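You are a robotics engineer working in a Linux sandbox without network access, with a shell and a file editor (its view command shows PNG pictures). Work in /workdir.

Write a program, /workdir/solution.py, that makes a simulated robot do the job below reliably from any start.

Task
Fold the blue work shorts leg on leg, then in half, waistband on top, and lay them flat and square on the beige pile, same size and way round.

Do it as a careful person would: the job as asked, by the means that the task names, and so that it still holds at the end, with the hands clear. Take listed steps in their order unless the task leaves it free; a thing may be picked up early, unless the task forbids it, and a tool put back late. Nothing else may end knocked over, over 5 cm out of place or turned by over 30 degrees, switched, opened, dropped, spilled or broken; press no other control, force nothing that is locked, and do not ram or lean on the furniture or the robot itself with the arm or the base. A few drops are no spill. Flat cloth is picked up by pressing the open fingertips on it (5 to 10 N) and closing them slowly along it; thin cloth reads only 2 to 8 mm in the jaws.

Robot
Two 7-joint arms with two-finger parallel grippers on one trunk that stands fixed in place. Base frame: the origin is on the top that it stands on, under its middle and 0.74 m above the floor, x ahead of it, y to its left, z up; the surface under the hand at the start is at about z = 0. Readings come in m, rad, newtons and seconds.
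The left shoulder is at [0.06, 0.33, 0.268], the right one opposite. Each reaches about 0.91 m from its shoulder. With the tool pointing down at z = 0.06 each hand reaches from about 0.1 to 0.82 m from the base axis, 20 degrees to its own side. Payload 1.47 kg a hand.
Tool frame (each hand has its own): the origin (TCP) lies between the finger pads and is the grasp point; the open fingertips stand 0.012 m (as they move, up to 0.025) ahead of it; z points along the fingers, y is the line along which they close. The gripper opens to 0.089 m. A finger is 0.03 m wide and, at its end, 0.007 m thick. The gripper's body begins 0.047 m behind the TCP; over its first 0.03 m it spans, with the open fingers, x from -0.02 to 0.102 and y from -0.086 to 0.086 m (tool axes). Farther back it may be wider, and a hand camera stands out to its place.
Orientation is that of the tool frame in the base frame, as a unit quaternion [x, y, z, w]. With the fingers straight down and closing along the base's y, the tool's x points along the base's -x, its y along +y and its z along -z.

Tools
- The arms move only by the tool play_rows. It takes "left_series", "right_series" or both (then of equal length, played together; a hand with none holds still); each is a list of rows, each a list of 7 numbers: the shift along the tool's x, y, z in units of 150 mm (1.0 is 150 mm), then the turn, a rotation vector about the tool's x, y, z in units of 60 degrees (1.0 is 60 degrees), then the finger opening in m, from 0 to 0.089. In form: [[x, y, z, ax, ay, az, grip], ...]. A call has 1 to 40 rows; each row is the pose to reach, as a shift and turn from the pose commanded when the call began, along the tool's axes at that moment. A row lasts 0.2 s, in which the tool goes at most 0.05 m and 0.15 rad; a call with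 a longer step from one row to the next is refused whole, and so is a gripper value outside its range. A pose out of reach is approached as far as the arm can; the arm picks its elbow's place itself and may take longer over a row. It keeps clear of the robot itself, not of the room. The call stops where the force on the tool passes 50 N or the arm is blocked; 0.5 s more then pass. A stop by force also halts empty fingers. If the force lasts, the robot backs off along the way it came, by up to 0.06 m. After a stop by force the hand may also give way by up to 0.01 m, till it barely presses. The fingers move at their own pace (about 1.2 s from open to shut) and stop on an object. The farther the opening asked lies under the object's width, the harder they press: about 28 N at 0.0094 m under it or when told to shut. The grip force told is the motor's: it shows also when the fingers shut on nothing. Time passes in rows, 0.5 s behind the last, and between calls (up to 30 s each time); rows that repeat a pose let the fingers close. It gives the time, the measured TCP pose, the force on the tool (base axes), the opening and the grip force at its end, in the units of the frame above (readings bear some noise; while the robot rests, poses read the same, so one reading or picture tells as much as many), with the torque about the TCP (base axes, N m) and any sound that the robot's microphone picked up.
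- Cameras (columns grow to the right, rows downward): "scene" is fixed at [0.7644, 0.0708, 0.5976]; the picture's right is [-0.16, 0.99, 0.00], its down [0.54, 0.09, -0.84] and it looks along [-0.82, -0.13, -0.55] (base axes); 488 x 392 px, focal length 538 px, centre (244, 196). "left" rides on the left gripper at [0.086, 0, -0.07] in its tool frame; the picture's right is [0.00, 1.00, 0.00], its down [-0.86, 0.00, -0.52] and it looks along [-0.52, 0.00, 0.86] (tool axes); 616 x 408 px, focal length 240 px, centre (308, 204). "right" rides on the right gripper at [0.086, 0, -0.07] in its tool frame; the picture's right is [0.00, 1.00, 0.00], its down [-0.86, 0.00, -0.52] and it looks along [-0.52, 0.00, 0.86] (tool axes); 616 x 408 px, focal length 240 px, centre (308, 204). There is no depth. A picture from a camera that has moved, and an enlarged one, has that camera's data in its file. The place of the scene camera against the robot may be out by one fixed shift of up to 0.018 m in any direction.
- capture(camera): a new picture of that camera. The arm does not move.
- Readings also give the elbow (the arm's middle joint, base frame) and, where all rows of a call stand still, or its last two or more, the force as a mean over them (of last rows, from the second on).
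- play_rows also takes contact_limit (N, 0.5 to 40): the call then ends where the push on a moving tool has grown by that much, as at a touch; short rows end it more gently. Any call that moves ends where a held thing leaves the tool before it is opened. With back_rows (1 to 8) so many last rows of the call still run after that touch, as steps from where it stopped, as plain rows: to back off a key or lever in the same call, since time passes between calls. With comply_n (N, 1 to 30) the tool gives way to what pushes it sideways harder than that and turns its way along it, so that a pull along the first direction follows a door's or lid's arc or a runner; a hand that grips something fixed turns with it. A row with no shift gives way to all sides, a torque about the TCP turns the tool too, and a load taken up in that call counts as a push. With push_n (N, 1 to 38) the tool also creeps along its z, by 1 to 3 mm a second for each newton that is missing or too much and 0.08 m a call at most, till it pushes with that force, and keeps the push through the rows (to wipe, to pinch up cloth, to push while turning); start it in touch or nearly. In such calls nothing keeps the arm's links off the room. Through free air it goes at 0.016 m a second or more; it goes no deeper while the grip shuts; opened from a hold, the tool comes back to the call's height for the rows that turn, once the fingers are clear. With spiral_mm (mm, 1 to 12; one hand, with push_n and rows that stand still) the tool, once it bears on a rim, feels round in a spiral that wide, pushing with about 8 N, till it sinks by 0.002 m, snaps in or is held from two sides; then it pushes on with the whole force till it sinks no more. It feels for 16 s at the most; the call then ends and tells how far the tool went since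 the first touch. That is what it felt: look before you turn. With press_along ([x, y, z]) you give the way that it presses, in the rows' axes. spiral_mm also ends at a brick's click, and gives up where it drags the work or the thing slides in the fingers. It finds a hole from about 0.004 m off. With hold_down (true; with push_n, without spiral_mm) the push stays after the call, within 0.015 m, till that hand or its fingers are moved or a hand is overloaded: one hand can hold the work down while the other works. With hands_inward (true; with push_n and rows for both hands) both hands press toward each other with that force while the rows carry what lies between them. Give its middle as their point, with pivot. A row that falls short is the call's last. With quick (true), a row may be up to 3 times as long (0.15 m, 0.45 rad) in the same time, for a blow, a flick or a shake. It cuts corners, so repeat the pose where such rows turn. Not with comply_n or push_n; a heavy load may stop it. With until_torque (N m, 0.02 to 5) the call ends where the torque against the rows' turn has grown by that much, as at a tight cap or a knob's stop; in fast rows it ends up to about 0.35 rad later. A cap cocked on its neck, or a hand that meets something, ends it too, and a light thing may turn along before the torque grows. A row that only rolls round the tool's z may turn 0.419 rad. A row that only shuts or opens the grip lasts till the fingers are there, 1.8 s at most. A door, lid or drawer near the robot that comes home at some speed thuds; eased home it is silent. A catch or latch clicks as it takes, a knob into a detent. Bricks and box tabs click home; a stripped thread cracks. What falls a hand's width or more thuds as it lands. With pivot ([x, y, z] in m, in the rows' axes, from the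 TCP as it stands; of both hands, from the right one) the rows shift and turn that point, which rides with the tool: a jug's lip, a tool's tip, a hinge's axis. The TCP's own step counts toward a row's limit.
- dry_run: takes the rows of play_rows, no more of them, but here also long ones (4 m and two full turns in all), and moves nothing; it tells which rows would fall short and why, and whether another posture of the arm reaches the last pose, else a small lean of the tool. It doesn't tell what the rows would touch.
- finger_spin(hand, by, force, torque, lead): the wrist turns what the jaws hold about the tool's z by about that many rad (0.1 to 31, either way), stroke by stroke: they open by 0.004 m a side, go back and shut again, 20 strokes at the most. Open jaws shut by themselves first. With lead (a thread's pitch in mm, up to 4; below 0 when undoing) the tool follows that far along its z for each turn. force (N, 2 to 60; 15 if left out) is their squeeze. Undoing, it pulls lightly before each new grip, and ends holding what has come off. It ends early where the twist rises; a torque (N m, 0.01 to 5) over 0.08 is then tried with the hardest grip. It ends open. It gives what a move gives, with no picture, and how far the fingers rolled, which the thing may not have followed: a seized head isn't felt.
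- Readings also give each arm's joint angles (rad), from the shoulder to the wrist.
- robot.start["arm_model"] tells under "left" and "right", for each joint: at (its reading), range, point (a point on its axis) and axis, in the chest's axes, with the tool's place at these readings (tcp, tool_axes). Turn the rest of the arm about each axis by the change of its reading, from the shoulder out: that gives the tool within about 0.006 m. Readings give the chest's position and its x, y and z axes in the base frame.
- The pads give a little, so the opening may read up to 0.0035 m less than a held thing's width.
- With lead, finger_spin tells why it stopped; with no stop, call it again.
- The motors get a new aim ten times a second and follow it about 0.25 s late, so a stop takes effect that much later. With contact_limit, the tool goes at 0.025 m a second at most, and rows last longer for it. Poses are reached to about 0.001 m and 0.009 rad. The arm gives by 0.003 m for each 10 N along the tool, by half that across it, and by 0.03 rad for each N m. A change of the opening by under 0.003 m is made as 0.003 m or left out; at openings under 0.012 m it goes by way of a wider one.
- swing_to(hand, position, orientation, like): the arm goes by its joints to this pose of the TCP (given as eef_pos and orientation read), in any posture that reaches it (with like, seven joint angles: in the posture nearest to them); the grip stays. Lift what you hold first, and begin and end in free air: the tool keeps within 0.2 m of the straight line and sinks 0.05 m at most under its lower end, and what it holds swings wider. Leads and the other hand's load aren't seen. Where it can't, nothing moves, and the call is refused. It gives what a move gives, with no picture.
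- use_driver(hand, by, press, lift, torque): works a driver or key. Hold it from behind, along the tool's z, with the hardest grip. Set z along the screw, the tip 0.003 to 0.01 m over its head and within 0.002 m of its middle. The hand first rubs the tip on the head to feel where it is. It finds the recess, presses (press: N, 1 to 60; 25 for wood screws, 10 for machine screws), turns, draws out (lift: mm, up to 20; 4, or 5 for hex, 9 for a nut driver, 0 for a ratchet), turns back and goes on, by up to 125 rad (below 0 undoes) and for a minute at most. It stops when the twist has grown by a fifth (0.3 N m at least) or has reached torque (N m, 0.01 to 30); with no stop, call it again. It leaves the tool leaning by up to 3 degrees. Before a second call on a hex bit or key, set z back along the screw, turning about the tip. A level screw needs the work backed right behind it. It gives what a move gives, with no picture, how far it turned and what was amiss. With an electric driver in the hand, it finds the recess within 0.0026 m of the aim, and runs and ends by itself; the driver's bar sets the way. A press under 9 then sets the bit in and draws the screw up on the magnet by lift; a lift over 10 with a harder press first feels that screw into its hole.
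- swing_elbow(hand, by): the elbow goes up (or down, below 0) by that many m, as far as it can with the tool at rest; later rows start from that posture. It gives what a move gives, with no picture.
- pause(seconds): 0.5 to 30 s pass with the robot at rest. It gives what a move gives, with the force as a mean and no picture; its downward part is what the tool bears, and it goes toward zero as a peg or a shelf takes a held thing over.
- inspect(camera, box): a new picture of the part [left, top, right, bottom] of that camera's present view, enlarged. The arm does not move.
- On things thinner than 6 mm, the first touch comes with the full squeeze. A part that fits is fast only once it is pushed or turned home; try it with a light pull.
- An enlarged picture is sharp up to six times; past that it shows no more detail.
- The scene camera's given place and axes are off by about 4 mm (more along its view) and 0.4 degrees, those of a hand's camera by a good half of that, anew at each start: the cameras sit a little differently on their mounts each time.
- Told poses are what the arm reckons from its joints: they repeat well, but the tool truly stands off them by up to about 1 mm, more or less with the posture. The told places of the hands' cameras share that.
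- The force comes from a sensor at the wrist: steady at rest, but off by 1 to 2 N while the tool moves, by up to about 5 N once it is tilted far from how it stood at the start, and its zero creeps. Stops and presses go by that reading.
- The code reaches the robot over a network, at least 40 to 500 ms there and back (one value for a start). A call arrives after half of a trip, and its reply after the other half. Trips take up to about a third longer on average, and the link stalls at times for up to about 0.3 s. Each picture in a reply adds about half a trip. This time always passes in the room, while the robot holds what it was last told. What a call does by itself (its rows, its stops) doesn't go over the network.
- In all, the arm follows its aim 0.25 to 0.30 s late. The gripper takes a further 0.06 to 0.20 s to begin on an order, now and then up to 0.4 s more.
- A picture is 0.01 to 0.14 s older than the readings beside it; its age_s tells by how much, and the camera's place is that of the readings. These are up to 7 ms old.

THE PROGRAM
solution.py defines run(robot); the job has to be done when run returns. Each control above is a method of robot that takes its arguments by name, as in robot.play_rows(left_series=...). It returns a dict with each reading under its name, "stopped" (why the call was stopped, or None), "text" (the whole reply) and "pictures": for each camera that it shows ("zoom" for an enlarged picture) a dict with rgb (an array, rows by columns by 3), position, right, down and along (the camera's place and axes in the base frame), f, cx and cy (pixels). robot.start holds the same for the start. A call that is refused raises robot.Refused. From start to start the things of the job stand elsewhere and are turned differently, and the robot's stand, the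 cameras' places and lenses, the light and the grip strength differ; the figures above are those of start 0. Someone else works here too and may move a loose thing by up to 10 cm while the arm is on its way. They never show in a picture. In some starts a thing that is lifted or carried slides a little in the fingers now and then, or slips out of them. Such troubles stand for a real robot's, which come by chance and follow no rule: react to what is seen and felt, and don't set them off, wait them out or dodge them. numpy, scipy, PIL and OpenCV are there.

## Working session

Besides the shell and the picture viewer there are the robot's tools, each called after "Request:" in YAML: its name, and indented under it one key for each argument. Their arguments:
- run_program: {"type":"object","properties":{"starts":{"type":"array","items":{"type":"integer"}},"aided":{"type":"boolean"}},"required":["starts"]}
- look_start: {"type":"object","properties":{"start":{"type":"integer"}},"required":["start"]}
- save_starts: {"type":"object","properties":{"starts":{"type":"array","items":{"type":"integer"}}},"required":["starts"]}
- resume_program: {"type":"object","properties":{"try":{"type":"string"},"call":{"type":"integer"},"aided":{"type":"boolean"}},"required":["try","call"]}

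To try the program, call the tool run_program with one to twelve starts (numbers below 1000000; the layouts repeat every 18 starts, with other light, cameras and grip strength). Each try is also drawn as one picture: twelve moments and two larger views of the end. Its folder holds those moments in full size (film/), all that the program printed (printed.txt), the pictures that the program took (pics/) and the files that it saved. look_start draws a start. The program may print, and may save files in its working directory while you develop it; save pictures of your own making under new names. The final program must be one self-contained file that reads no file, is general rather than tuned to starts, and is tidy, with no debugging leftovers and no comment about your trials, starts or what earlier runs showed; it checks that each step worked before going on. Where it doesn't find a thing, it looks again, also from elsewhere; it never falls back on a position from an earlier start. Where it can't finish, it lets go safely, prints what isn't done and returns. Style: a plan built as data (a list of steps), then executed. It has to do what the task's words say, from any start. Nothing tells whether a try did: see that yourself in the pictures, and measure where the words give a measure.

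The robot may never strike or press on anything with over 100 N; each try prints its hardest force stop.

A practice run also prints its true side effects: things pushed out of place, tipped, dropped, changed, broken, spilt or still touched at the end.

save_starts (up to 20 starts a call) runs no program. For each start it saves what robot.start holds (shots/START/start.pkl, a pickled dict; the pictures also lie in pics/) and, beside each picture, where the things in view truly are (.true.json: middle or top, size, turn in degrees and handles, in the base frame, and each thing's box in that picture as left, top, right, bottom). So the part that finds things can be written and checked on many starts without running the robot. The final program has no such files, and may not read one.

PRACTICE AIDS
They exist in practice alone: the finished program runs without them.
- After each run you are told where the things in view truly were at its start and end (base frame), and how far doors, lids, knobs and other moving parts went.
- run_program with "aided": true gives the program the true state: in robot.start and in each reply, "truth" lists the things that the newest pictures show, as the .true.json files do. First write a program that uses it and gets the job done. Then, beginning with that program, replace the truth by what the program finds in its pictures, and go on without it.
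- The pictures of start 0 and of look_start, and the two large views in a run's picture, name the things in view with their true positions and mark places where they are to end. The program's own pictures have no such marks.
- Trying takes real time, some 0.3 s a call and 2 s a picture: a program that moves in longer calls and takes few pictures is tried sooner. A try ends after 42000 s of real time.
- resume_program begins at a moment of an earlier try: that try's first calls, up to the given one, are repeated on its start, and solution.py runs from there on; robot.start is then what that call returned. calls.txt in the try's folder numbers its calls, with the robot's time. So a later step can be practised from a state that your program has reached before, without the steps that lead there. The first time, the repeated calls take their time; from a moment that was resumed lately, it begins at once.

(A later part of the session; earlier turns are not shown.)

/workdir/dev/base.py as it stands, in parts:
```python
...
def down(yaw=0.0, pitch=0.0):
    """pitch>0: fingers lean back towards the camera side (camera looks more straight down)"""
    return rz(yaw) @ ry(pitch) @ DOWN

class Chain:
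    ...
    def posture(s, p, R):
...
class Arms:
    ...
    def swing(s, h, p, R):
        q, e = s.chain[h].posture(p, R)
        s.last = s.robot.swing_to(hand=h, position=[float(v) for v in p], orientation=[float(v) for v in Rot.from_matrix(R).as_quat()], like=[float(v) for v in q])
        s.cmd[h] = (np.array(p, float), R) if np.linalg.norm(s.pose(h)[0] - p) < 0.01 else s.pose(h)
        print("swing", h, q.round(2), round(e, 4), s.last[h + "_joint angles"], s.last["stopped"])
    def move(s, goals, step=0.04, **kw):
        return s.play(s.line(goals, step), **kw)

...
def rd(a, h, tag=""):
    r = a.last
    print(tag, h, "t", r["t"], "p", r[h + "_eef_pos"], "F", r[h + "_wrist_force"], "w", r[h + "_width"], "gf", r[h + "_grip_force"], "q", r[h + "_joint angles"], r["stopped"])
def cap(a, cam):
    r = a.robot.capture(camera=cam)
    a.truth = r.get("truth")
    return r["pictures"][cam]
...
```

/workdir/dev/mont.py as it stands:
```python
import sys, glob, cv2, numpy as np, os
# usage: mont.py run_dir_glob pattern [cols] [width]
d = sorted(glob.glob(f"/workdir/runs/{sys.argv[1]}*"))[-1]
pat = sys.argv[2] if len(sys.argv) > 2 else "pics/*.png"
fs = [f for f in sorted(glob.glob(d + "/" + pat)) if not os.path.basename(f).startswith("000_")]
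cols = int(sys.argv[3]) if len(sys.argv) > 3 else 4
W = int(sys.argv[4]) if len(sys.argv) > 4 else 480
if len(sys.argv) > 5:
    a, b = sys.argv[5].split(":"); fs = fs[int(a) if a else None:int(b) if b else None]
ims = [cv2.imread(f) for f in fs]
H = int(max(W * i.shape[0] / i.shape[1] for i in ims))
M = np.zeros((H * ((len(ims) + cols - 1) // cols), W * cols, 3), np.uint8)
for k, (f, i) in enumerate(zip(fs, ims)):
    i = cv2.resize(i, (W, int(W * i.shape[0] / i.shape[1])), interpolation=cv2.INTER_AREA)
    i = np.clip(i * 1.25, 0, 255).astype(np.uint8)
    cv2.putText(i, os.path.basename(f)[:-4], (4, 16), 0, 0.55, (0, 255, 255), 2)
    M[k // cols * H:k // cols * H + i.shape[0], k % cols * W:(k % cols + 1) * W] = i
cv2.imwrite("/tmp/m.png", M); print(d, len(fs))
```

Request:
run_program:
  starts: [3]
  aided: true

```text
start 3: the program ran to its end; ended at 26 s after 18 calls; force stops 0; side effects: crew shorts is still touched; picture: runs/005_start3/film.png
truly, at the start (base frame, m): blue work shorts middle [0.342, -0.21, 0.027], its own corners (two of the hem, then the upper outer ends) [[0.296, -0.174, 0.002], [0.308, -0.298, 0.001], [0.302, -0.241, 0.013], [0.253, -0.213, 0.001]], the middle of its top edge [0.323, -0.351, 0.034], 24% lying open; folded beige work shorts middle [0.342, 0.203, 0.024], turned 98.0 degrees; folded beige work shorts middle [0.349, 0.2, 0.008], turned 96.0 degrees
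truly, at the end (base frame, m): blue work shorts middle [0.353, -0.241, 0.203], its own corners (two of the hem, then the upper outer ends) [[0.304, -0.212, 0.002], [0.373, -0.322, 0.197], [0.327, -0.271, 0.284], [0.292, -0.29, 0.21]], the middle of its top edge [0.356, -0.326, 0.347], 16% lying open; folded beige work shorts middle [0.342, 0.203, 0.024], turned 98.0 degrees; folded beige work shorts middle [0.349, 0.2, 0.008], turned 96.0 degrees
 (right hand): the force on the tool changed by as much as was asked; the commanded pose now lies on the row's line, as far along as the tool got
63.805419921875
 right t 19.6 p [0.3358, -0.3352, 0.0252] F [-1.5, 0.0, 6.5] w 0.0112 gf 24.7 q [0.337, -0.166, -0.408, 2.936, -0.182, 0.361, -1.463] None
t: 19.6
left_eef_pos: [0.4502, 0.3001, 0.4001]
left_orientation: [1.0, 0.001, -0.001, -0.001]
left_wrist_force: [0.2, -0.3, 0.3]
left_mean force: [0.24, -0.2, 0.3]
left_wrist_torque: [0.03, 0.02, 0.0]
left_width: 0.089
left_grip_force: 0.1
left_joint angles: [0.079, -0.264, -0.002, 1.82, -0.002, 1.587, 0.08]
left_elbow: [0.035, 0.3319, 0.565]
right_eef_pos: [0.3358, -0.3352, 0.0252]
right_orientation: [0.708, 0.706, 0.001, 0.0]
right_wrist_force: [-1.5, 0.0, 6.5]
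right_mean force: [-1.57, 0.1, 8.63]
right_wrist_torque: [0.05, 0.02, -0.02]
right_width: 0.0112
right_grip_force: 24.7
right_joint angles: [0.337, -0.166, -0.408, 2.936, -0.182, 0.361, -1.463]
right_elbow: [0.0659, -0.3501, 0.5651]
right joints allow a turn about the tool's z of: [4.712, -2.269]
chest position: [-0.0001, 0.0002, 0.268]
chest axes: [[1.0, 0.0, 0.0001], [0.0, 1.0, -0.0001], [-0.0001, 0.0001, 1.0]]
178.95001554489136
 right t 21.6 p [0.3342, -0.3342, 0.2481] F [-0.2, 0.2, -1.7] w 0.0102 gf 22.7 q [0.3, -0.735, -0.248, 2.583, -0.18, 1.285, -1.401] None
233.79266476631165
 t 21.6 own [[0.297, -0.188, 0.002], [0.342, -0.346, 0.12], [0.304, -0.288, 0.209], [0.27, -0.296, 0.138]] neck [0.332, -0.352, 0.269] open 0.19 top 0.289 {'centre': [0.333, -0.247, 0.145]}
stopped: stopped in row 5 (left hand): the arm was blocked (forearm on something outside); the commanded pose is now the measured one
 right t 23.4 p [0.3603, -0.3094, 0.3236] F [0.3, -0.1, -0.1] w 0.0102 gf 22.6 q [0.344, -0.628, -0.195, 2.313, -0.122, 1.447, -1.37] stopped in row 5 (left hand): the arm was blocked (forearm on something outside); the commanded pose is now the measured one
286.9049639701843
 t 23.4 own [[0.304, -0.212, 0.002], [0.368, -0.322, 0.195], [0.328, -0.27, 0.284], [0.291, -0.287, 0.21]] neck [0.356, -0.326, 0.347] open 0.16 top 0.365 {'centre': [0.353, -0.242, 0.202]}
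 right t 26.3 p [0.3586, -0.3095, 0.3231] F [-0.1, 0.1, -2.3] w 0.0102 gf 22.8 q [0.344, -0.632, -0.192, 2.316, -0.124, 1.449, -1.367] None
360.2638154029846
 t 26.3 own [[0.304, -0.212, 0.002], [0.373, -0.322, 0.197], [0.327, -0.271, 0.284], [0.292, -0.29, 0.21]] neck [0.356, -0.326, 0.347] open 0.16 top 0.365 {'centre': [0.353, -0.241, 0.203]}
```

```bash
cd /workdir; python3 dev/mont.py 005; grep -v -E "^(left|chest)" runs/005*/printed.txt
```

```text
/workdir/runs/005_start3 9
swing left [ 0.08 -0.27 -0.    1.82 -0.    1.58  0.08] 0.0001 [0.079, -0.264, -0.002, 1.82, -0.002, 1.587, 0.082] None
swing right [-0.   -0.47  0.    2.28  0.    1.33 -0.  ] 0.0 [0.0, -0.473, 0.003, 2.285, -0.002, 1.33, 0.002] None
 right t 10.2 p [0.3347, -0.3347, 0.1503] F [-0.2, 0.1, 0.0] w 0.089 gf 0.0 q [0.284, -0.625, -0.307, 2.805, -0.22, 0.951, -1.408] None
23.45399308204651
 right t 11.4 p [0.3343, -0.3354, 0.0501] F [-0.3, -0.4, -0.1] w 0.089 gf 0.0 q [0.305, -0.29, -0.384, 2.927, -0.229, 0.499, -1.429] None
stopped: stopped in row 10 (right hand): the force on the tool changed by as much as was asked; the commanded pose now lies on the row's line, as far along as the tool got
 right t 13.9 p [0.3351, -0.3353, 0.0128] F [0.0, 0.0, 0.4] w 0.089 gf 0.2 q [0.361, -0.099, -0.419, 2.936, -0.14, 0.3, -1.491] stopped in row 10 (right hand): the force on the tool changed by as much as was asked; the commanded pose now lies on the row's line, as far along as the tool got
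t: 13.9
right_eef_pos: [0.3351, -0.3353, 0.0128]
right_orientation: [0.708, 0.706, -0.001, 0.0]
right_wrist_force: [0.0, 0.0, 0.4]
right_wrist_torque: [-0.01, -0.02, 0.0]
right_width: 0.089
right_grip_force: 0.2
right_joint angles: [0.361, -0.099, -0.419, 2.936, -0.14, 0.3, -1.491]
right_elbow: [0.085, -0.3431, 0.5639]
right joints allow a turn about the tool's z of: [4.712, -2.269]
stopped in row 10 (right hand): the force on the tool changed by as much as was asked; the commanded pose now lies on the row's line, as far along as the tool got
63.805419921875
 right t 19.6 p [0.3358, -0.3352, 0.0252] F [-1.5, 0.0, 6.5] w 0.0112 gf 24.7 q [0.337, -0.166, -0.408, 2.936, -0.182, 0.361, -1.463] None
t: 19.6
right_eef_pos: [0.3358, -0.3352, 0.0252]
right_orientation: [0.708, 0.706, 0.001, 0.0]
right_wrist_force: [-1.5, 0.0, 6.5]
right_mean force: [-1.57, 0.1, 8.63]
right_wrist_torque: [0.05, 0.02, -0.02]
right_width: 0.0112
right_grip_force: 24.7
right_joint angles: [0.337, -0.166, -0.408, 2.936, -0.182, 0.361, -1.463]
right_elbow: [0.0659, -0.3501, 0.5651]
right joints allow a turn about the tool's z of: [4.712, -2.269]
178.95001554489136
 right t 21.6 p [0.3342, -0.3342, 0.2481] F [-0.2, 0.2, -1.7] w 0.0102 gf 22.7 q [0.3, -0.735, -0.248, 2.583, -0.18, 1.285, -1.401] None
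233.79266476631165
 t 21.6 own [[0.297, -0.188, 0.002], [0.342, -0.346, 0.12], [0.304, -0.288, 0.209], [0.27, -0.296, 0.138]] neck [0.332, -0.352, 0.269] open 0.19 top 0.289 {'centre': [0.333, -0.247, 0.145]}
stopped: stopped in row 5 (left hand): the arm was blocked (forearm on something outside); the commanded pose is now the measured one
 right t 23.4 p [0.3603, -0.3094, 0.3236] F [0.3, -0.1, -0.1] w 0.0102 gf 22.6 q [0.344, -0.628, -0.195, 2.313, -0.122, 1.447, -1.37] stopped in row 5 (left hand): the arm was blocked (forearm on something outside); the commanded pose is now the measured one
286.9049639701843
 t 23.4 own [[0.304, -0.212, 0.002], [0.368, -0.322, 0.195], [0.328, -0.27, 0.284], [0.291, -0.287, 0.21]] neck [0.356, -0.326, 0.347] open 0.16 top 0.365 {'centre': [0.353, -0.242, 0.202]}
 right t 26.3 p [0.3586, -0.3095, 0.3231] F [-0.1, 0.1, -2.3] w 0.0102 gf 22.8 q [0.344, -0.632, -0.192, 2.316, -0.124, 1.449, -1.367] None
360.2638154029846
 t 26.3 own [[0.304, -0.212, 0.002], [0.373, -0.322, 0.197], [0.327, -0.271, 0.284], [0.292, -0.29, 0.21]] neck [0.356, -0.326, 0.347] open 0.16 top 0.365 {'centre': [0.353, -0.241, 0.203]}
```

View /tmp/m.png

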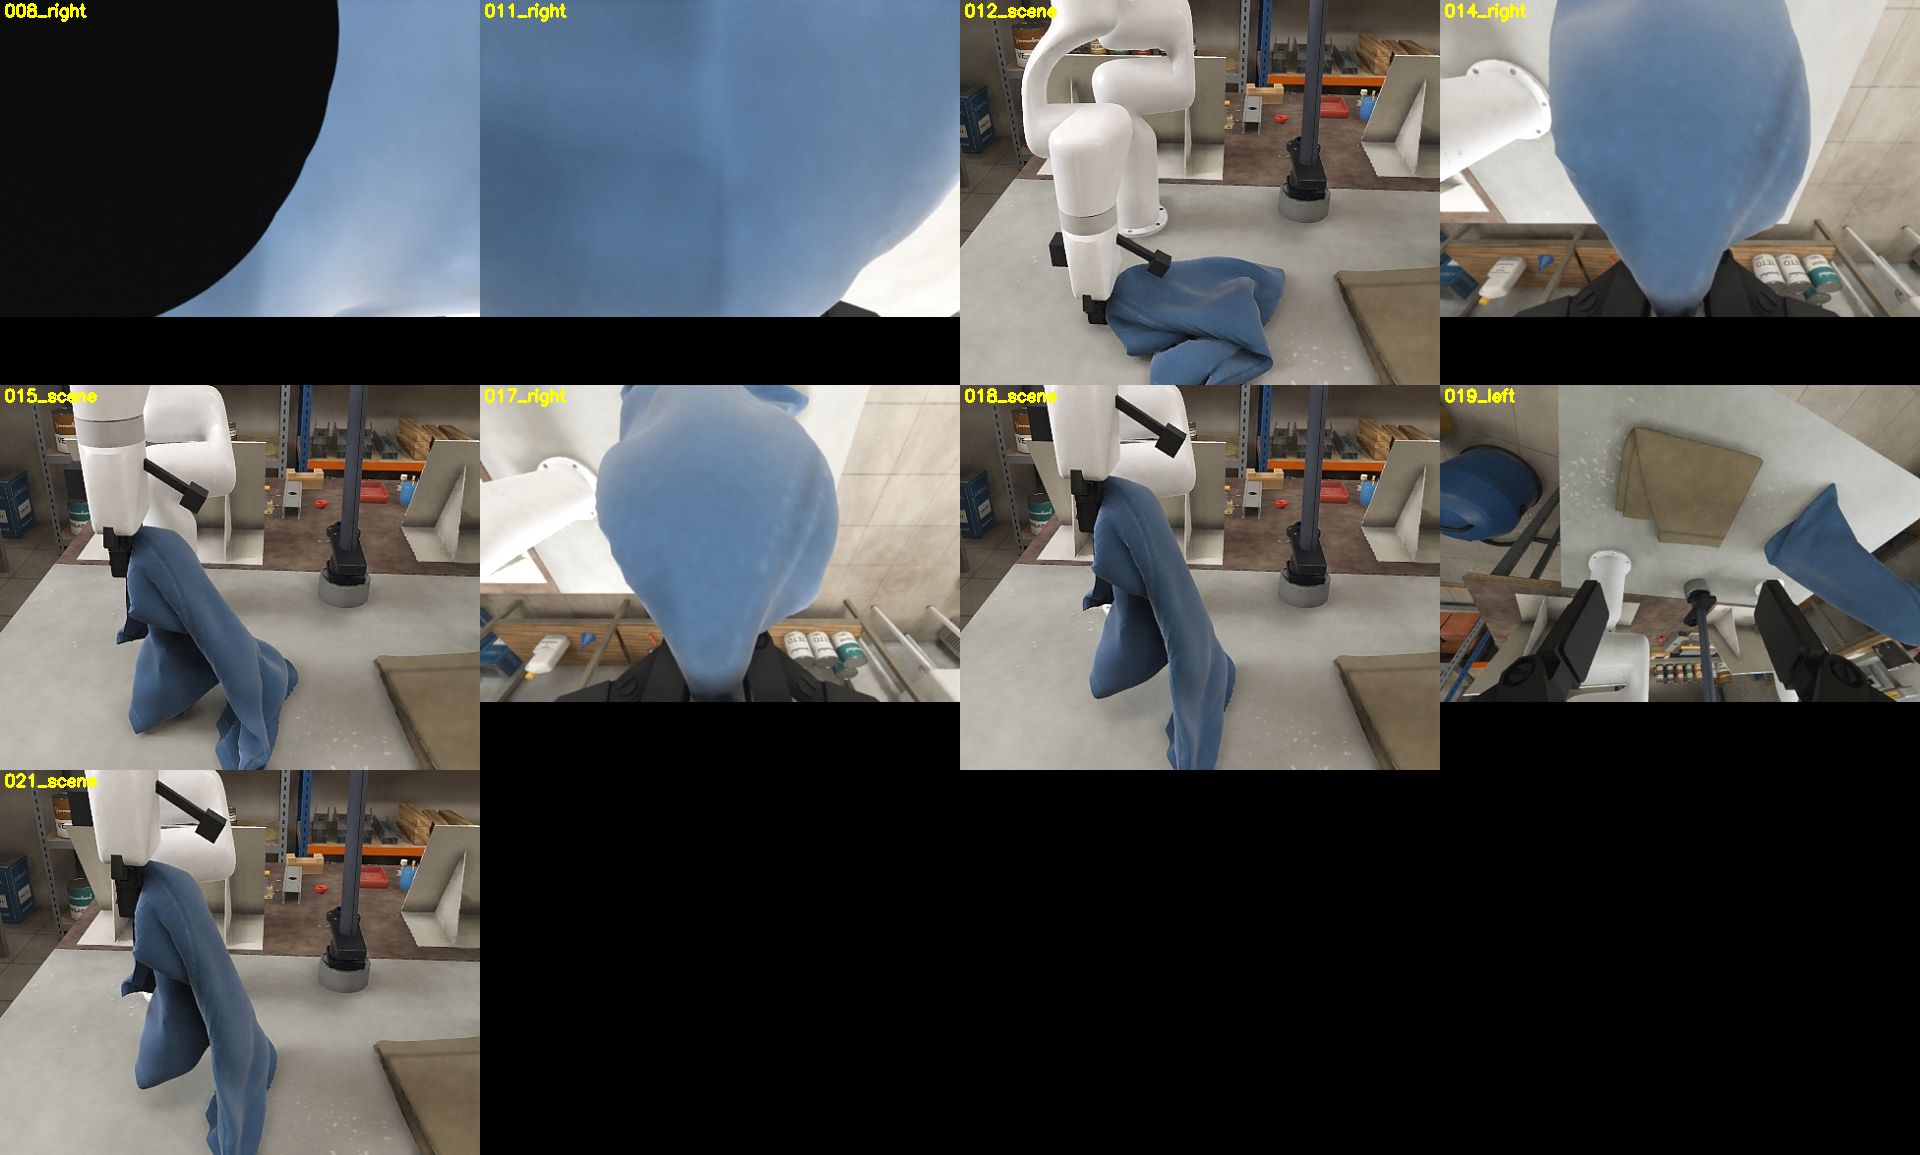

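View /workdir/runs/005_start3/film.png

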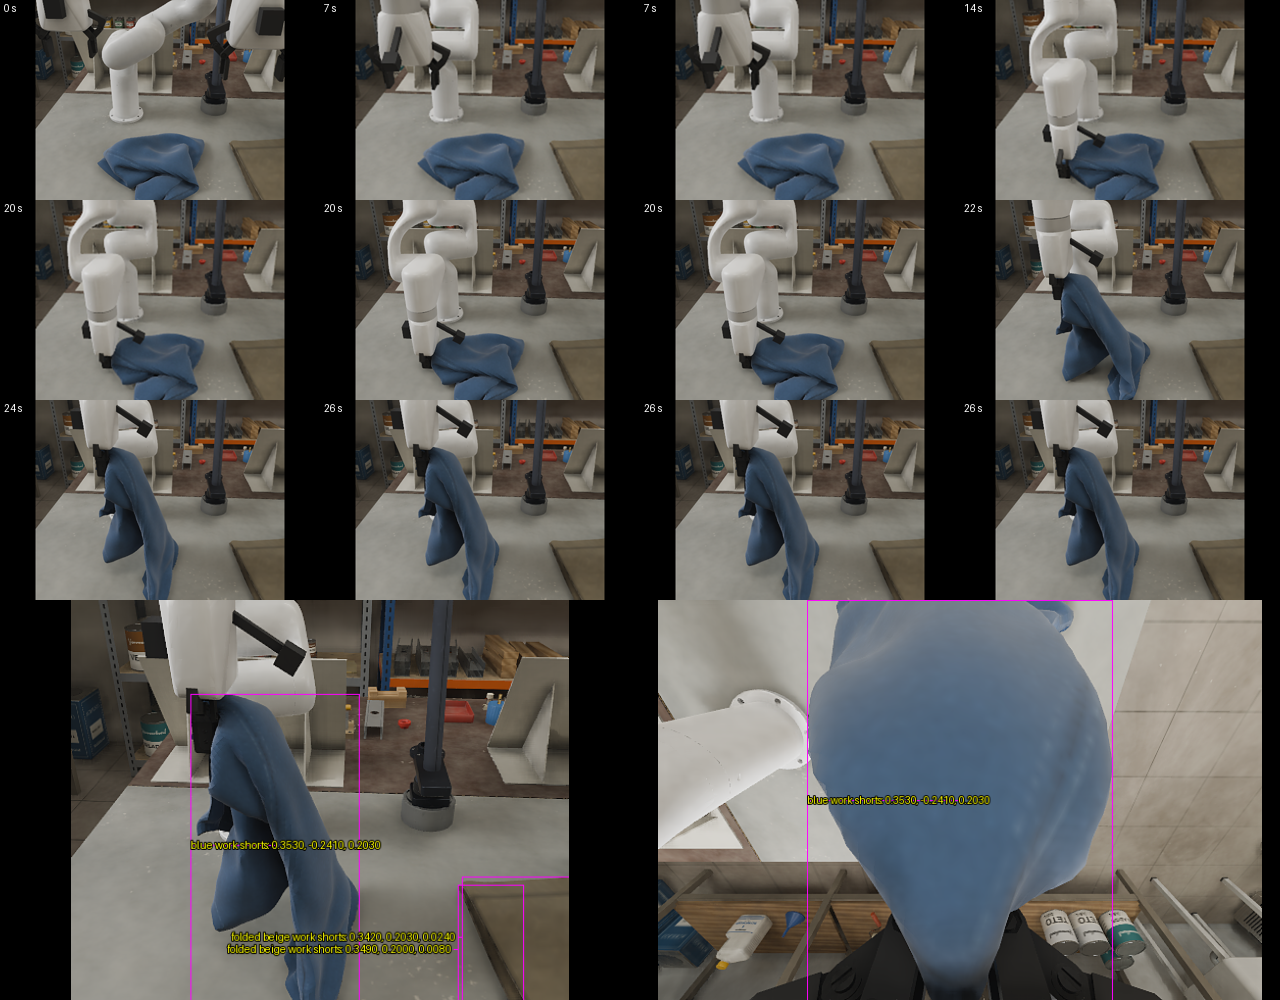

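```bash
cd /workdir; cat runs/005*/calls.txt; which gcc g++ cc clang rustc go tcc; python3 -c "
import pkgutil; print(sorted(m.name for m in pkgutil.iter_modules() if 'site-packages' in str(m.module_finder)))"; lscpu | head -20
```

```text
1 3.6 s swing_to
2 6.9 s swing_to
3 10.2 s play_rows
4 11.4 s play_rows
5 13.9 s play_rows
6 13.9 s capture
7 19.6 s play_rows
8 19.7 s capture
9 19.8 s capture
10 21.6 s play_rows
11 21.7 s capture
12 21.8 s capture
13 23.4 s play_rows
14 23.5 s capture
15 23.6 s capture
16 23.7 s capture
17 26.3 s pause
18 26.4 s capture
['OpenGL', 'PIL', 'absl', 'etils', 'fsspec', 'glfw', 'importlib_resources', 'mujoco', 'numpy', 'scipy', 'typing_extensions', 'zipp']which: no gcc in (/usr/local/sbin:/usr/local/bin:/usr/sbin:/usr/bin:/sbin:/bin)
which: no g++ in (/usr/local/sbin:/usr/local/bin:/usr/sbin:/usr/bin:/sbin:/bin)
which: no cc in (/usr/local/sbin:/usr/local/bin:/usr/sbin:/usr/bin:/sbin:/bin)
which: no clang in (/usr/local/sbin:/usr/local/bin:/usr/sbin:/usr/bin:/sbin:/bin)
which: no rustc in (/usr/local/sbin:/usr/local/bin:/usr/sbin:/usr/bin:/sbin:/bin)
which: no go in (/usr/local/sbin:/usr/local/bin:/usr/sbin:/usr/bin:/sbin:/bin)
which: no tcc in (/usr/local/sbin:/usr/local/bin:/usr/sbin:/usr/bin:/sbin:/bin)
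bash: lscpu: command not found
```

```bash
cd /workdir && cat >> dev/base.py <<'EOF'
CAM_P = np.array([0.086, 0, -0.07])
CAM_R = np.array([[0, 1, 0], [-0.856, 0, -0.517], [-0.517, 0, 0.856]]).T   # columns: right, down, along (tool axes)
def cam_pose(c, along, downv):
    """tool pose that puts the camera at c, looking along `along`, picture's down near downv"""
    al = np.array(along, float); al /= np.linalg.norm(al)
    d = np.array(downv, float); d -= al * (d @ al); d /= np.linalg.norm(d)
    Rc = np.stack([np.cross(d, al), d, al], 1)
    R = Rot.from_matrix(Rc @ CAM_R.T).as_matrix()
    return np.array(c, float) - R @ CAM_P, R
EOF
cat > solution.py <<'EOF'
import sys, os
sys.path.insert(0, "/workdir/dev")
from base import *
def run(robot):
    a = Arms(robot)
    t0 = time.time(); print(time.ctime())
    a.swing("left", [0.45, 0.3, 0.4], down(math.pi))
    a.swing("right", [0.4, -0.33, 0.3], down(-math.pi))
    for c, al, d in (([0.4, -0.35, 0.45], [0, 1, 0.5], [0, 0, -1]), ([0.4, -0.35, 0.5], [0.3, 0.3, 1], [0, 1, 0]), ([0.4, -0.35, 0.5], [1, 0, 0.3], [0, 0, -1]), ([0.4, -0.35, 0.5], [0, -1, 0.3], [0, 0, -1]), ([0.6, -0.35, 0.6], [-1, 0.8, 0.1], [0, 0, -1])):
        try:
            a.swing("right", *cam_pose(c, al, d))
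        except robot.Refused as e:
            print(e); continue
        cap(a, "right")
    a.move({"left": ([0.45, 0.3, 0.3], down(-math.pi/2 , -0.9))}); print(a.last["text"])
    cap(a, "right")
    print(time.ctime())
EOF
```

```text
(no output)
```

Request:
run_program:
  starts: [3,0,14]

```text
start 3: the program ran to its end; ended at 9 s after 9 calls; force stops 0; side effects: none; picture: runs/006_start3/film.png
truly, at the start (base frame, m): blue work shorts middle [0.342, -0.21, 0.027], its own corners (two of the hem, then the upper outer ends) [[0.296, -0.174, 0.002], [0.308, -0.298, 0.001], [0.302, -0.241, 0.013], [0.253, -0.213, 0.001]], the middle of its top edge [0.323, -0.351, 0.034], 24% lying open; folded beige work shorts middle [0.342, 0.203, 0.024], turned 98.0 degrees; folded beige work shorts middle [0.349, 0.2, 0.008], turned 96.0 degrees
truly, at the end (base frame, m): blue work shorts middle [0.342, -0.21, 0.027], its own corners (two of the hem, then the upper outer ends) [[0.296, -0.174, 0.002], [0.308, -0.298, 0.001], [0.302, -0.241, 0.013], [0.253, -0.213, 0.001]], the middle of its top edge [0.323, -0.351, 0.034], 24% lying open; folded beige work shorts middle [0.342, 0.203, 0.024], turned 98.0 degrees; folded beige work shorts middle [0.349, 0.2, 0.008], turned 96.0 degrees
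Mon Dec 28 03:43:04 2026
swing left [ 0.08 -0.27 -0.    1.82 -0.    1.58  0.08] 0.0001 [0.079, -0.264, -0.002, 1.82, -0.002, 1.587, 0.082] None
swing right [-0.   -0.47  0.    2.28  0.    1.33 -0.  ] 0.0 [-0.003, -0.473, 0.005, 2.283, 0.0, 1.335, -0.003] None
it found no way there; nothing moved
it found no way there; nothing moved
it found no way there; nothing moved
it found no way there; nothing moved
it found no way there; nothing moved
stopped: stopped in row 5 (left hand): the arm was blocked (forearm on something outside); the commanded pose is now the measured one
t: 9.1
left_eef_pos: [0.4498, 0.2994, 0.3764]
left_orientation: [0.976, 0.18, -0.083, 0.085]
left_wrist_force: [-0.3, 0.1, 0.1]
left_wrist_torque: [-0.03, -0.05, 0.01]
left_width: 0.089
left_grip_force: 0.1
left_joint angles: [0.019, -0.173, -0.058, 1.791, 0.185, 1.663, 0.332]
left_elbow: [0.0611, 0.333, 0.5659]
right_eef_pos: [0.3998, -0.3299, 0.2999]
right_orientation: [1.0, 0.001, -0.001, 0.001]
right_wrist_force: [-0.1, -0.2, 0.1]
right_wrist_torque: [0.03, -0.02, 0.0]
right_width: 0.089
right_grip_force: 0.0
right_joint angles: [-0.005, -0.475, 0.005, 2.283, 0.002, 1.335, -0.002]
right_elbow: [-0.027, -0.3289, 0.553]
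left joints allow a turn about the tool's z of: [3.316, -2.793]
the left forearm leant on something, up to 15 N
chest position: [-0.0001, 0.0001, 0.268]
chest axes: [[1.0, 0.0, 0.0001], [0.0, 1.0, 0.0002], [-0.0001, -0.0002, 1.0]]
stops so far: 1
stopped in row 5 (left hand): the arm was blocked (forearm on something outside); the commanded pose is now the measured one
Mon Dec 28 03:43:28 2026

start 0: the program ran to its end; ended at 11 s after 9 calls; force stops 0; side effects: none; picture: runs/006_start0/film.png
truly, at the start (base frame, m): blue work shorts middle [0.244, -0.018, 0.027], its own corners (two of the hem, then the upper outer ends) [[0.284, -0.059, 0.002], [0.29, 0.065, 0.001], [0.288, 0.008, 0.013], [0.333, -0.027, 0.001]], the middle of its top edge [0.282, 0.12, 0.034], 24% lying open; folded beige work shorts middle [0.309, -0.406, 0.024], turned -91.0 degrees; folded beige work shorts middle [0.301, -0.406, 0.008], turned -94.0 degrees
truly, at the end (base frame, m): blue work shorts middle [0.244, -0.018, 0.027], its own corners (two of the hem, then the upper outer ends) [[0.284, -0.059, 0.002], [0.29, 0.065, 0.001], [0.288, 0.008, 0.013], [0.333, -0.027, 0.001]], the middle of its top edge [0.282, 0.12, 0.034], 24% lying open; folded beige work shorts middle [0.309, -0.406, 0.024], turned -91.0 degrees; folded beige work shorts middle [0.301, -0.406, 0.008], turned -94.0 degrees; leaflet middle [0.761, 0.125, 0.133], turned 90.0 degrees
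Mon Dec 28 03:43:03 2026
swing left [ 0.08 -0.27 -0.    1.82 -0.    1.58  0.08] 0.0001 [0.094, -0.265, -0.012, 1.822, -0.007, 1.585, 0.08] None
swing right [-0.   -0.47  0.    2.28  0.    1.33 -0.  ] 0.0 [0.017, -0.475, -0.016, 2.285, -0.003, 1.332, 0.009] None
it found no way there; nothing moved
it found no way there; nothing moved
it found no way there; nothing moved
it found no way there; nothing moved
it found no way there; nothing moved
t: 11.2
left_eef_pos: [0.4494, 0.3, 0.3002]
left_orientation: [0.636, 0.638, -0.307, 0.307]
left_wrist_force: [0.4, -0.6, -0.3]
left_wrist_torque: [0.02, 0.04, -0.03]
left_width: 0.0888
left_grip_force: 0.0
left_joint angles: [-0.143, -0.145, -0.239, 2.162, 0.784, 1.548, 1.004]
left_elbow: [0.0658, 0.343, 0.565]
right_eef_pos: [0.4001, -0.3298, 0.2998]
right_orientation: [1.0, -0.001, 0.0, -0.002]
right_wrist_force: [0.3, -0.2, 0.1]
right_wrist_torque: [0.02, 0.04, 0.01]
right_width: 0.0888
right_grip_force: 0.1
right_joint angles: [0.019, -0.475, -0.017, 2.285, -0.003, 1.332, 0.007]
right_elbow: [-0.027, -0.3329, 0.5531]
left joints allow a turn about the tool's z of: [4.014, -2.094]
chest position: [-0.0001, 0.0002, 0.2679]
chest axes: [[1.0, 0.0, 0.0], [0.0, 1.0, 0.0], [0.0, 0.0, 1.0]]
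Mon Dec 28 03:43:34 2026

start 14: the program ran to its end; ended at 12 s after 9 calls; force stops 0; side effects: none; picture: runs/006_start14/film.png
truly, at the start (base frame, m): blue work shorts middle [0.182, -0.078, 0.027], its own corners (two of the hem, then the upper outer ends) [[0.175, -0.02, 0.002], [0.095, -0.116, 0.001], [0.132, -0.071, 0.013], [0.117, -0.017, 0.001]], the middle of its top edge [0.068, -0.164, 0.033], 24% lying open; folded beige work shorts middle [0.507, 0.339, 0.024], turned 40.0 degrees; folded beige work shorts middle [0.509, 0.33, 0.008], turned 38.0 degrees
truly, at the end (base frame, m): blue work shorts middle [0.182, -0.078, 0.027], its own corners (two of the hem, then the upper outer ends) [[0.175, -0.02, 0.002], [0.095, -0.116, 0.001], [0.132, -0.071, 0.013], [0.117, -0.017, 0.001]], the middle of its top edge [0.068, -0.164, 0.033], 24% lying open; folded beige work shorts middle [0.507, 0.339, 0.024], turned 40.0 degrees; folded beige work shorts middle [0.509, 0.33, 0.008], turned 38.0 degrees
Mon Dec 28 03:43:03 2026
swing left [ 0.08 -0.27 -0.    1.82 -0.    1.58  0.08] 0.0001 [0.119, -0.267, -0.037, 1.822, -0.005, 1.583, 0.086] None
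swing right [-0.   -0.47 -0.    2.28 -0.    1.33 -0.  ] 0.0 [0.003, -0.471, -0.003, 2.283, -0.002, 1.333, 0.0] None
it found no way there; nothing moved
it found no way there; nothing moved
it found no way there; nothing moved
it found no way there; nothing moved
it found no way there; nothing moved
t: 11.9
left_eef_pos: [0.4501, 0.3005, 0.3]
left_orientation: [0.638, 0.636, -0.308, 0.306]
left_wrist_force: [-0.1, 0.5, -1.1]
left_wrist_torque: [-0.19, -0.06, 0.11]
left_width: 0.0888
left_grip_force: 0.2
left_joint angles: [-0.119, -0.14, -0.262, 2.155, 0.78, 1.552, 1.0]
left_elbow: [0.068, 0.345, 0.565]
right_eef_pos: [0.4003, -0.3304, 0.3001]
right_orientation: [1.0, 0.001, -0.001, 0.0]
right_wrist_force: [0.1, 0.2, -0.1]
right_wrist_torque: [-0.04, 0.03, 0.0]
right_width: 0.0888
right_grip_force: 0.0
right_joint angles: [0.003, -0.471, -0.003, 2.281, -0.002, 1.333, -0.002]
right_elbow: [-0.026, -0.331, 0.5529]
left joints allow a turn about the tool's z of: [4.014, -2.094]
chest position: [0.0, -0.0, 0.2679]
chest axes: [[1.0, 0.0, 0.0], [0.0, 1.0, 0.0], [0.0, 0.0, 1.0]]
Mon Dec 28 03:43:32 2026
```

```bash
cd /workdir; ls runs; for r in 006 007 008; do python3 dev/mont.py $r "pics/*.png" 3 616; cp /tmp/m.png /tmp/m$r.png; grep -v -E "^(right|chest)" runs/$r*/printed.txt; done
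```

```text
002_start1
003_start3
004_start3
005_start3
006_start0
006_start14
006_start3
/workdir/runs/006_start3 1
runs/006_start0/printed.txt:Mon Dec 28 03:43:03 2026
runs/006_start0/printed.txt:swing left [ 0.08 -0.27 -0.    1.82 -0.    1.58  0.08] 0.0001 [0.094, -0.265, -0.012, 1.822, -0.007, 1.585, 0.08] None
runs/006_start0/printed.txt:swing right [-0.   -0.47  0.    2.28  0.    1.33 -0.  ] 0.0 [0.017, -0.475, -0.016, 2.285, -0.003, 1.332, 0.009] None
runs/006_start0/printed.txt:it found no way there; nothing moved
runs/006_start0/printed.txt:it found no way there; nothing moved
runs/006_start0/printed.txt:it found no way there; nothing moved
runs/006_start0/printed.txt:it found no way there; nothing moved
runs/006_start0/printed.txt:it found no way there; nothing moved
runs/006_start0/printed.txt:t: 11.2
runs/006_start0/printed.txt:left_eef_pos: [0.4494, 0.3, 0.3002]
runs/006_start0/printed.txt:left_orientation: [0.636, 0.638, -0.307, 0.307]
runs/006_start0/printed.txt:left_wrist_force: [0.4, -0.6, -0.3]
runs/006_start0/printed.txt:left_wrist_torque: [0.02, 0.04, -0.03]
runs/006_start0/printed.txt:left_width: 0.0888
runs/006_start0/printed.txt:left_grip_force: 0.0
runs/006_start0/printed.txt:left_joint angles: [-0.143, -0.145, -0.239, 2.162, 0.784, 1.548, 1.004]
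runs/006_start0/printed.txt:left_elbow: [0.0658, 0.343, 0.565]
runs/006_start0/printed.txt:left joints allow a turn about the tool's z of: [4.014, -2.094]
runs/006_start0/printed.txt:Mon Dec 28 03:43:34 2026
runs/006_start14/printed.txt:Mon Dec 28 03:43:03 2026
runs/006_start14/printed.txt:swing left [ 0.08 -0.27 -0.    1.82 -0.    1.58  0.08] 0.0001 [0.119, -0.267, -0.037, 1.822, -0.005, 1.583, 0.086] None
runs/006_start14/printed.txt:swing right [-0.   -0.47 -0.    2.28 -0.    1.33 -0.  ] 0.0 [0.003, -0.471, -0.003, 2.283, -0.002, 1.333, 0.0] None
runs/006_start14/printed.txt:it found no way there; nothing moved
runs/006_start14/printed.txt:it found no way there; nothing moved
runs/006_start14/printed.txt:it found no way there; nothing moved
runs/006_start14/printed.txt:it found no way there; nothing moved
runs/006_start14/printed.txt:it found no way there; nothing moved
runs/006_start14/printed.txt:t: 11.9
runs/006_start14/printed.txt:left_eef_pos: [0.4501, 0.3005, 0.3]
runs/006_start14/printed.txt:left_orientation: [0.638, 0.636, -0.308, 0.306]
runs/006_start14/printed.txt:left_wrist_force: [-0.1, 0.5, -1.1]
runs/006_start14/printed.txt:left_wrist_torque: [-0.19, -0.06, 0.11]
runs/006_start14/printed.txt:left_width: 0.0888
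runs/006_start14/printed.txt:left_grip_force: 0.2
runs/006_start14/printed.txt:left_joint angles: [-0.119, -0.14, -0.262, 2.155, 0.78, 1.552, 1.0]
runs/006_start14/printed.txt:left_elbow: [0.068, 0.345, 0.565]
runs/006_start14/printed.txt:left joints allow a turn about the tool's z of: [4.014, -2.094]
runs/006_start14/printed.txt:Mon Dec 28 03:43:32 2026
runs/006_start3/printed.txt:Mon Dec 28 03:43:04 2026
runs/006_start3/printed.txt:swing left [ 0.08 -0.27 -0.    1.82 -0.    1.58  0.08] 0.0001 [0.079, -0.264, -0.002, 1.82, -0.002, 1.587, 0.082] None
runs/006_start3/printed.txt:swing right [-0.   -0.47  0.    2.28  0.    1.33 -0.  ] 0.0 [-0.003, -0.473, 0.005, 2.283, 0.0, 1.335, -0.003] None
runs/006_start3/printed.txt:it found no way there; nothing moved
runs/006_start3/printed.txt:it found no way there; nothing moved
runs/006_start3/printed.txt:it found no way there; nothing moved
runs/006_start3/printed.txt:it found no way there; nothing moved
runs/006_start3/printed.txt:it found no way there; nothing moved
runs/006_start3/printed.txt:stopped: stopped in row 5 (left hand): the arm was blocked (forearm on something outside); the commanded pose is now the measured one
runs/006_start3/printed.txt:t: 9.1
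runs/006_start3/printed.txt:left_eef_pos: [0.4498, 0.2994, 0.3764]
runs/006_start3/printed.txt:left_orientation: [0.976, 0.18, -0.083, 0.085]
runs/006_start3/printed.txt:left_wrist_force: [-0.3, 0.1, 0.1]
runs/006_start3/printed.txt:left_wrist_torque: [-0.03, -0.05, 0.01]
runs/006_start3/printed.txt:left_width: 0.089
runs/006_start3/printed.txt:left_grip_force: 0.1
runs/006_start3/printed.txt:left_joint angles: [0.019, -0.173, -0.058, 1.791, 0.185, 1.663, 0.332]
runs/006_start3/printed.txt:left_elbow: [0.0611, 0.333, 0.5659]
runs/006_start3/printed.txt:left joints allow a turn about the tool's z of: [3.316, -2.793]
runs/006_start3/printed.txt:the left forearm leant on something, up to 15 N
runs/006_start3/printed.txt:stops so far: 1
runs/006_start3/printed.txt:stopped in row 5 (left hand): the arm was blocked (forearm on something outside); the commanded pose is now the measured one
runs/006_start3/printed.txt:Mon Dec 28 03:43:28 2026Traceback (most recent call last):
  File "/workdir/dev/mont.py", line 3, in <module>
    d = sorted(glob.glob(f"/workdir/runs/{sys.argv[1]}*"))[-1]
        ~~~~~~~~~~~~~~~~~~~~~~~~~~~~~~~~~~~~~~~~~~~~~~~~~~^^^^
IndexError: list index out of range
grep: runs/007*/printed.txt: No such file or directory
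Traceback (most recent call last):
  File "/workdir/dev/mont.py", line 3, in <module>
    d = sorted(glob.glob(f"/workdir/runs/{sys.argv[1]}*"))[-1]
        ~~~~~~~~~~~~~~~~~~~~~~~~~~~~~~~~~~~~~~~~~~~~~~~~~~^^^^
IndexError: list index out of range
grep: runs/008*/printed.txt: No such file or directory
```

View /tmp/m006.png

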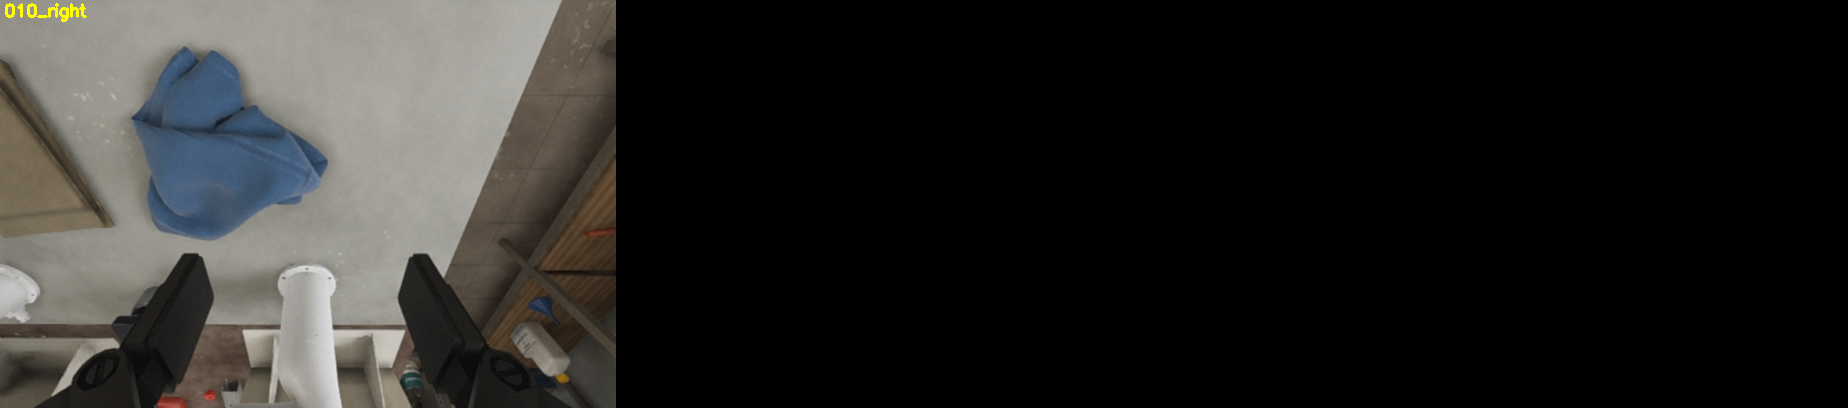

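```bash
cd /workdir && python3 - <<'EOF'
import sys; sys.path.insert(0,'dev')
from base import *
np.set_printoptions(precision=2,suppress=True)
st=pickle.load(open('shots/3/start.pkl','rb'))
ch=Chain(st,'right')
for c, al, d in (([0.4, -0.35, 0.45], [0, 1, 0.5], [0, 0, -1]),([0.4, -0.35, 0.35], [0, 1, 0.5], [0, 0, 1]), ([0.4, -0.35, 0.5], [0.3, 0.3, 1], [0, 1, 0]), ([0.4, -0.35, 0.5], [1, 0, 0.3], [0, 0, -1]),([0.55, -0.35, 0.4], [1, 0, 0.3], [0, 0, -1]), ([0.4, -0.35, 0.5], [0, -1, 0.3], [0, 0, -1]), ([0.6, -0.35, 0.6], [-1, 0.8, 0.1], [0, 0, -1])):
    p,R=cam_pose(c,al,d); print(p,R[:,2],ch.posture(p,R))
EOF
cat > solution.py <<'EOF'
import sys, os
sys.path.insert(0, "/workdir/dev")
from base import *
def run(robot):
    a = Arms(robot)
    a.swing("left", [0.45, 0.3, 0.35], down(math.pi))
    a.swing("right", [0.4, -0.33, 0.3], down(-math.pi))
    for c, al, d in (([0.45, -0.25, 0.3], [0, 1, 0.3], [0, 0, 1]), ([0.45, -0.25, 0.3], [0, 1, 1.2], [0, 0, 1]), ([0.55, -0.3, 0.3], [1, 0, 1.2], [0, 0, 1]), ([0.55, -0.3, 0.3], [1, 0, 0.3], [0, 0, 1]), ([0.45, -0.4, 0.3], [0, -1, 0.6], [0, 0, 1])):
        p, R = cam_pose(c, al, d)
        if al == [0, 1, 0.3]:
            a.move({"right": ([0.45, -0.3, 0.3], down(-math.pi / 2))})
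            a.swing("right", [0.45, -0.3, 0.3], down(math.pi / 2))
        a.move({"right": (p, R)}); rd(a, "right")
        cap(a, "right")
EOF
```

```text
[ 0.4  -0.24  0.46] [0.   0.53 0.85] (array([-0.29,  0.08, -0.01,  2.61,  2.  ,  2.54, -2.3 ]), np.float64(9.795629555961053e-07))
[ 0.4  -0.27  0.43] [-0.    1.   -0.08] (array([-0.59, -0.21, -0.01,  2.22,  1.21,  2.06,  1.02]), np.float64(7.322635355983113e-07))
[ 0.43 -0.29  0.59] [ 0.28 -0.26  0.92] (array([ 0.35, -0.36,  0.05,  2.71, -2.7 ,  2.13, -1.73]), np.float64(2.8253888047954036e-05))
[ 0.51 -0.35  0.49] [0.67 0.   0.74] (array([-0.72, -0.48,  0.66,  2.77, -3.  ,  1.64, -2.85]), np.float64(0.00030216870520861835))
[ 0.66 -0.35  0.39] [0.67 0.   0.74] (array([-0.72,  0.44,  0.67,  2.29,  2.87,  1.87,  2.95]), np.float64(0.0003361179531093176))
[ 0.4  -0.46  0.49] [ 0.   -0.67  0.74] (array([ 0.23, -0.12,  0.01,  2.61, -2.03,  2.32,  2.19]), np.float64(8.129809216164845e-07))
[ 0.52 -0.28  0.57] [-0.63  0.51  0.58] (array([-0.21,  0.67, -0.01,  1.29,  2.2 ,  2.69, -1.18]), np.float64(1.6574398763804188e-06))
```

Request:
run_program:
  starts: [3]
  aided: true

```text
start 3: the program ran to its end; ended at 30 s after 14 calls; force stops 0; side effects: none; picture: runs/007_start3/film.png
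truly, at the start (base frame, m): blue work shorts middle [0.342, -0.21, 0.027], its own corners (two of the hem, then the upper outer ends) [[0.296, -0.174, 0.002], [0.308, -0.298, 0.001], [0.302, -0.241, 0.013], [0.253, -0.213, 0.001]], the middle of its top edge [0.323, -0.351, 0.034], 24% lying open; folded beige work shorts middle [0.342, 0.203, 0.024], turned 98.0 degrees; folded beige work shorts middle [0.349, 0.2, 0.008], turned 96.0 degrees
truly, at the end (base frame, m): blue work shorts middle [0.342, -0.21, 0.027], its own corners (two of the hem, then the upper outer ends) [[0.296, -0.174, 0.002], [0.308, -0.298, 0.001], [0.302, -0.241, 0.013], [0.253, -0.213, 0.001]], the middle of its top edge [0.323, -0.351, 0.034], 24% lying open; folded beige work shorts middle [0.342, 0.203, 0.024], turned 98.0 degrees; folded beige work shorts middle [0.349, 0.2, 0.008], turned 96.0 degrees
swing left [ 0.08 -0.29 -0.    1.99 -0.    1.44  0.08] 0.0001 [0.093, -0.293, -0.014, 1.991, -0.003, 1.443, 0.082] None
swing right [-0.   -0.47  0.    2.28  0.    1.33 -0.  ] 0.0 [-0.002, -0.473, 0.002, 2.285, 0.002, 1.332, -0.002] None
swing right [ 0.07 -0.3   0.01  2.14  0.    1.3   1.65] 0.0 [0.042, -0.297, 0.03, 2.138, 0.01, 1.302, 1.637] None
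 right t 17.2 p [0.45, -0.1609, 0.3655] F [-0.3, 0.3, 0.0] w 0.089 gf 0.0 q [0.145, -0.213, -0.297, 2.29, 1.227, 1.538, 1.047] None
 right t 19.1 p [0.4499, -0.2121, 0.4041] F [-0.6, 0.2, 0.3] w 0.089 gf 0.0 q [0.075, 0.033, -0.457, 2.328, 1.559, 2.079, 0.841] None
 right t 24.2 p [0.5874, -0.3011, 0.4051] F [-1.1, -0.4, 0.1] w 0.089 gf 0.0 q [1.463, -1.189, -1.306, 2.597, 3.044, 1.059, -1.126] None
 right t 25.9 p [0.5902, -0.2994, 0.4017] F [-0.9, -0.3, 0.2] w 0.089 gf 0.0 q [1.527, -1.401, -1.337, 2.583, 3.054, 1.021, -1.347] None
 right t 30.1 p [0.4503, -0.4707, 0.3863] F [-0.8, -0.3, 0.0] w 0.089 gf 0.0 q [2.164, -1.597, -1.372, 2.381, 2.506, 2.922, -2.347] None
```

```bash
cd /workdir; python3 dev/mont.py 007 "pics/*.png" 3 616
```

```text
/workdir/runs/007_start3 5
```

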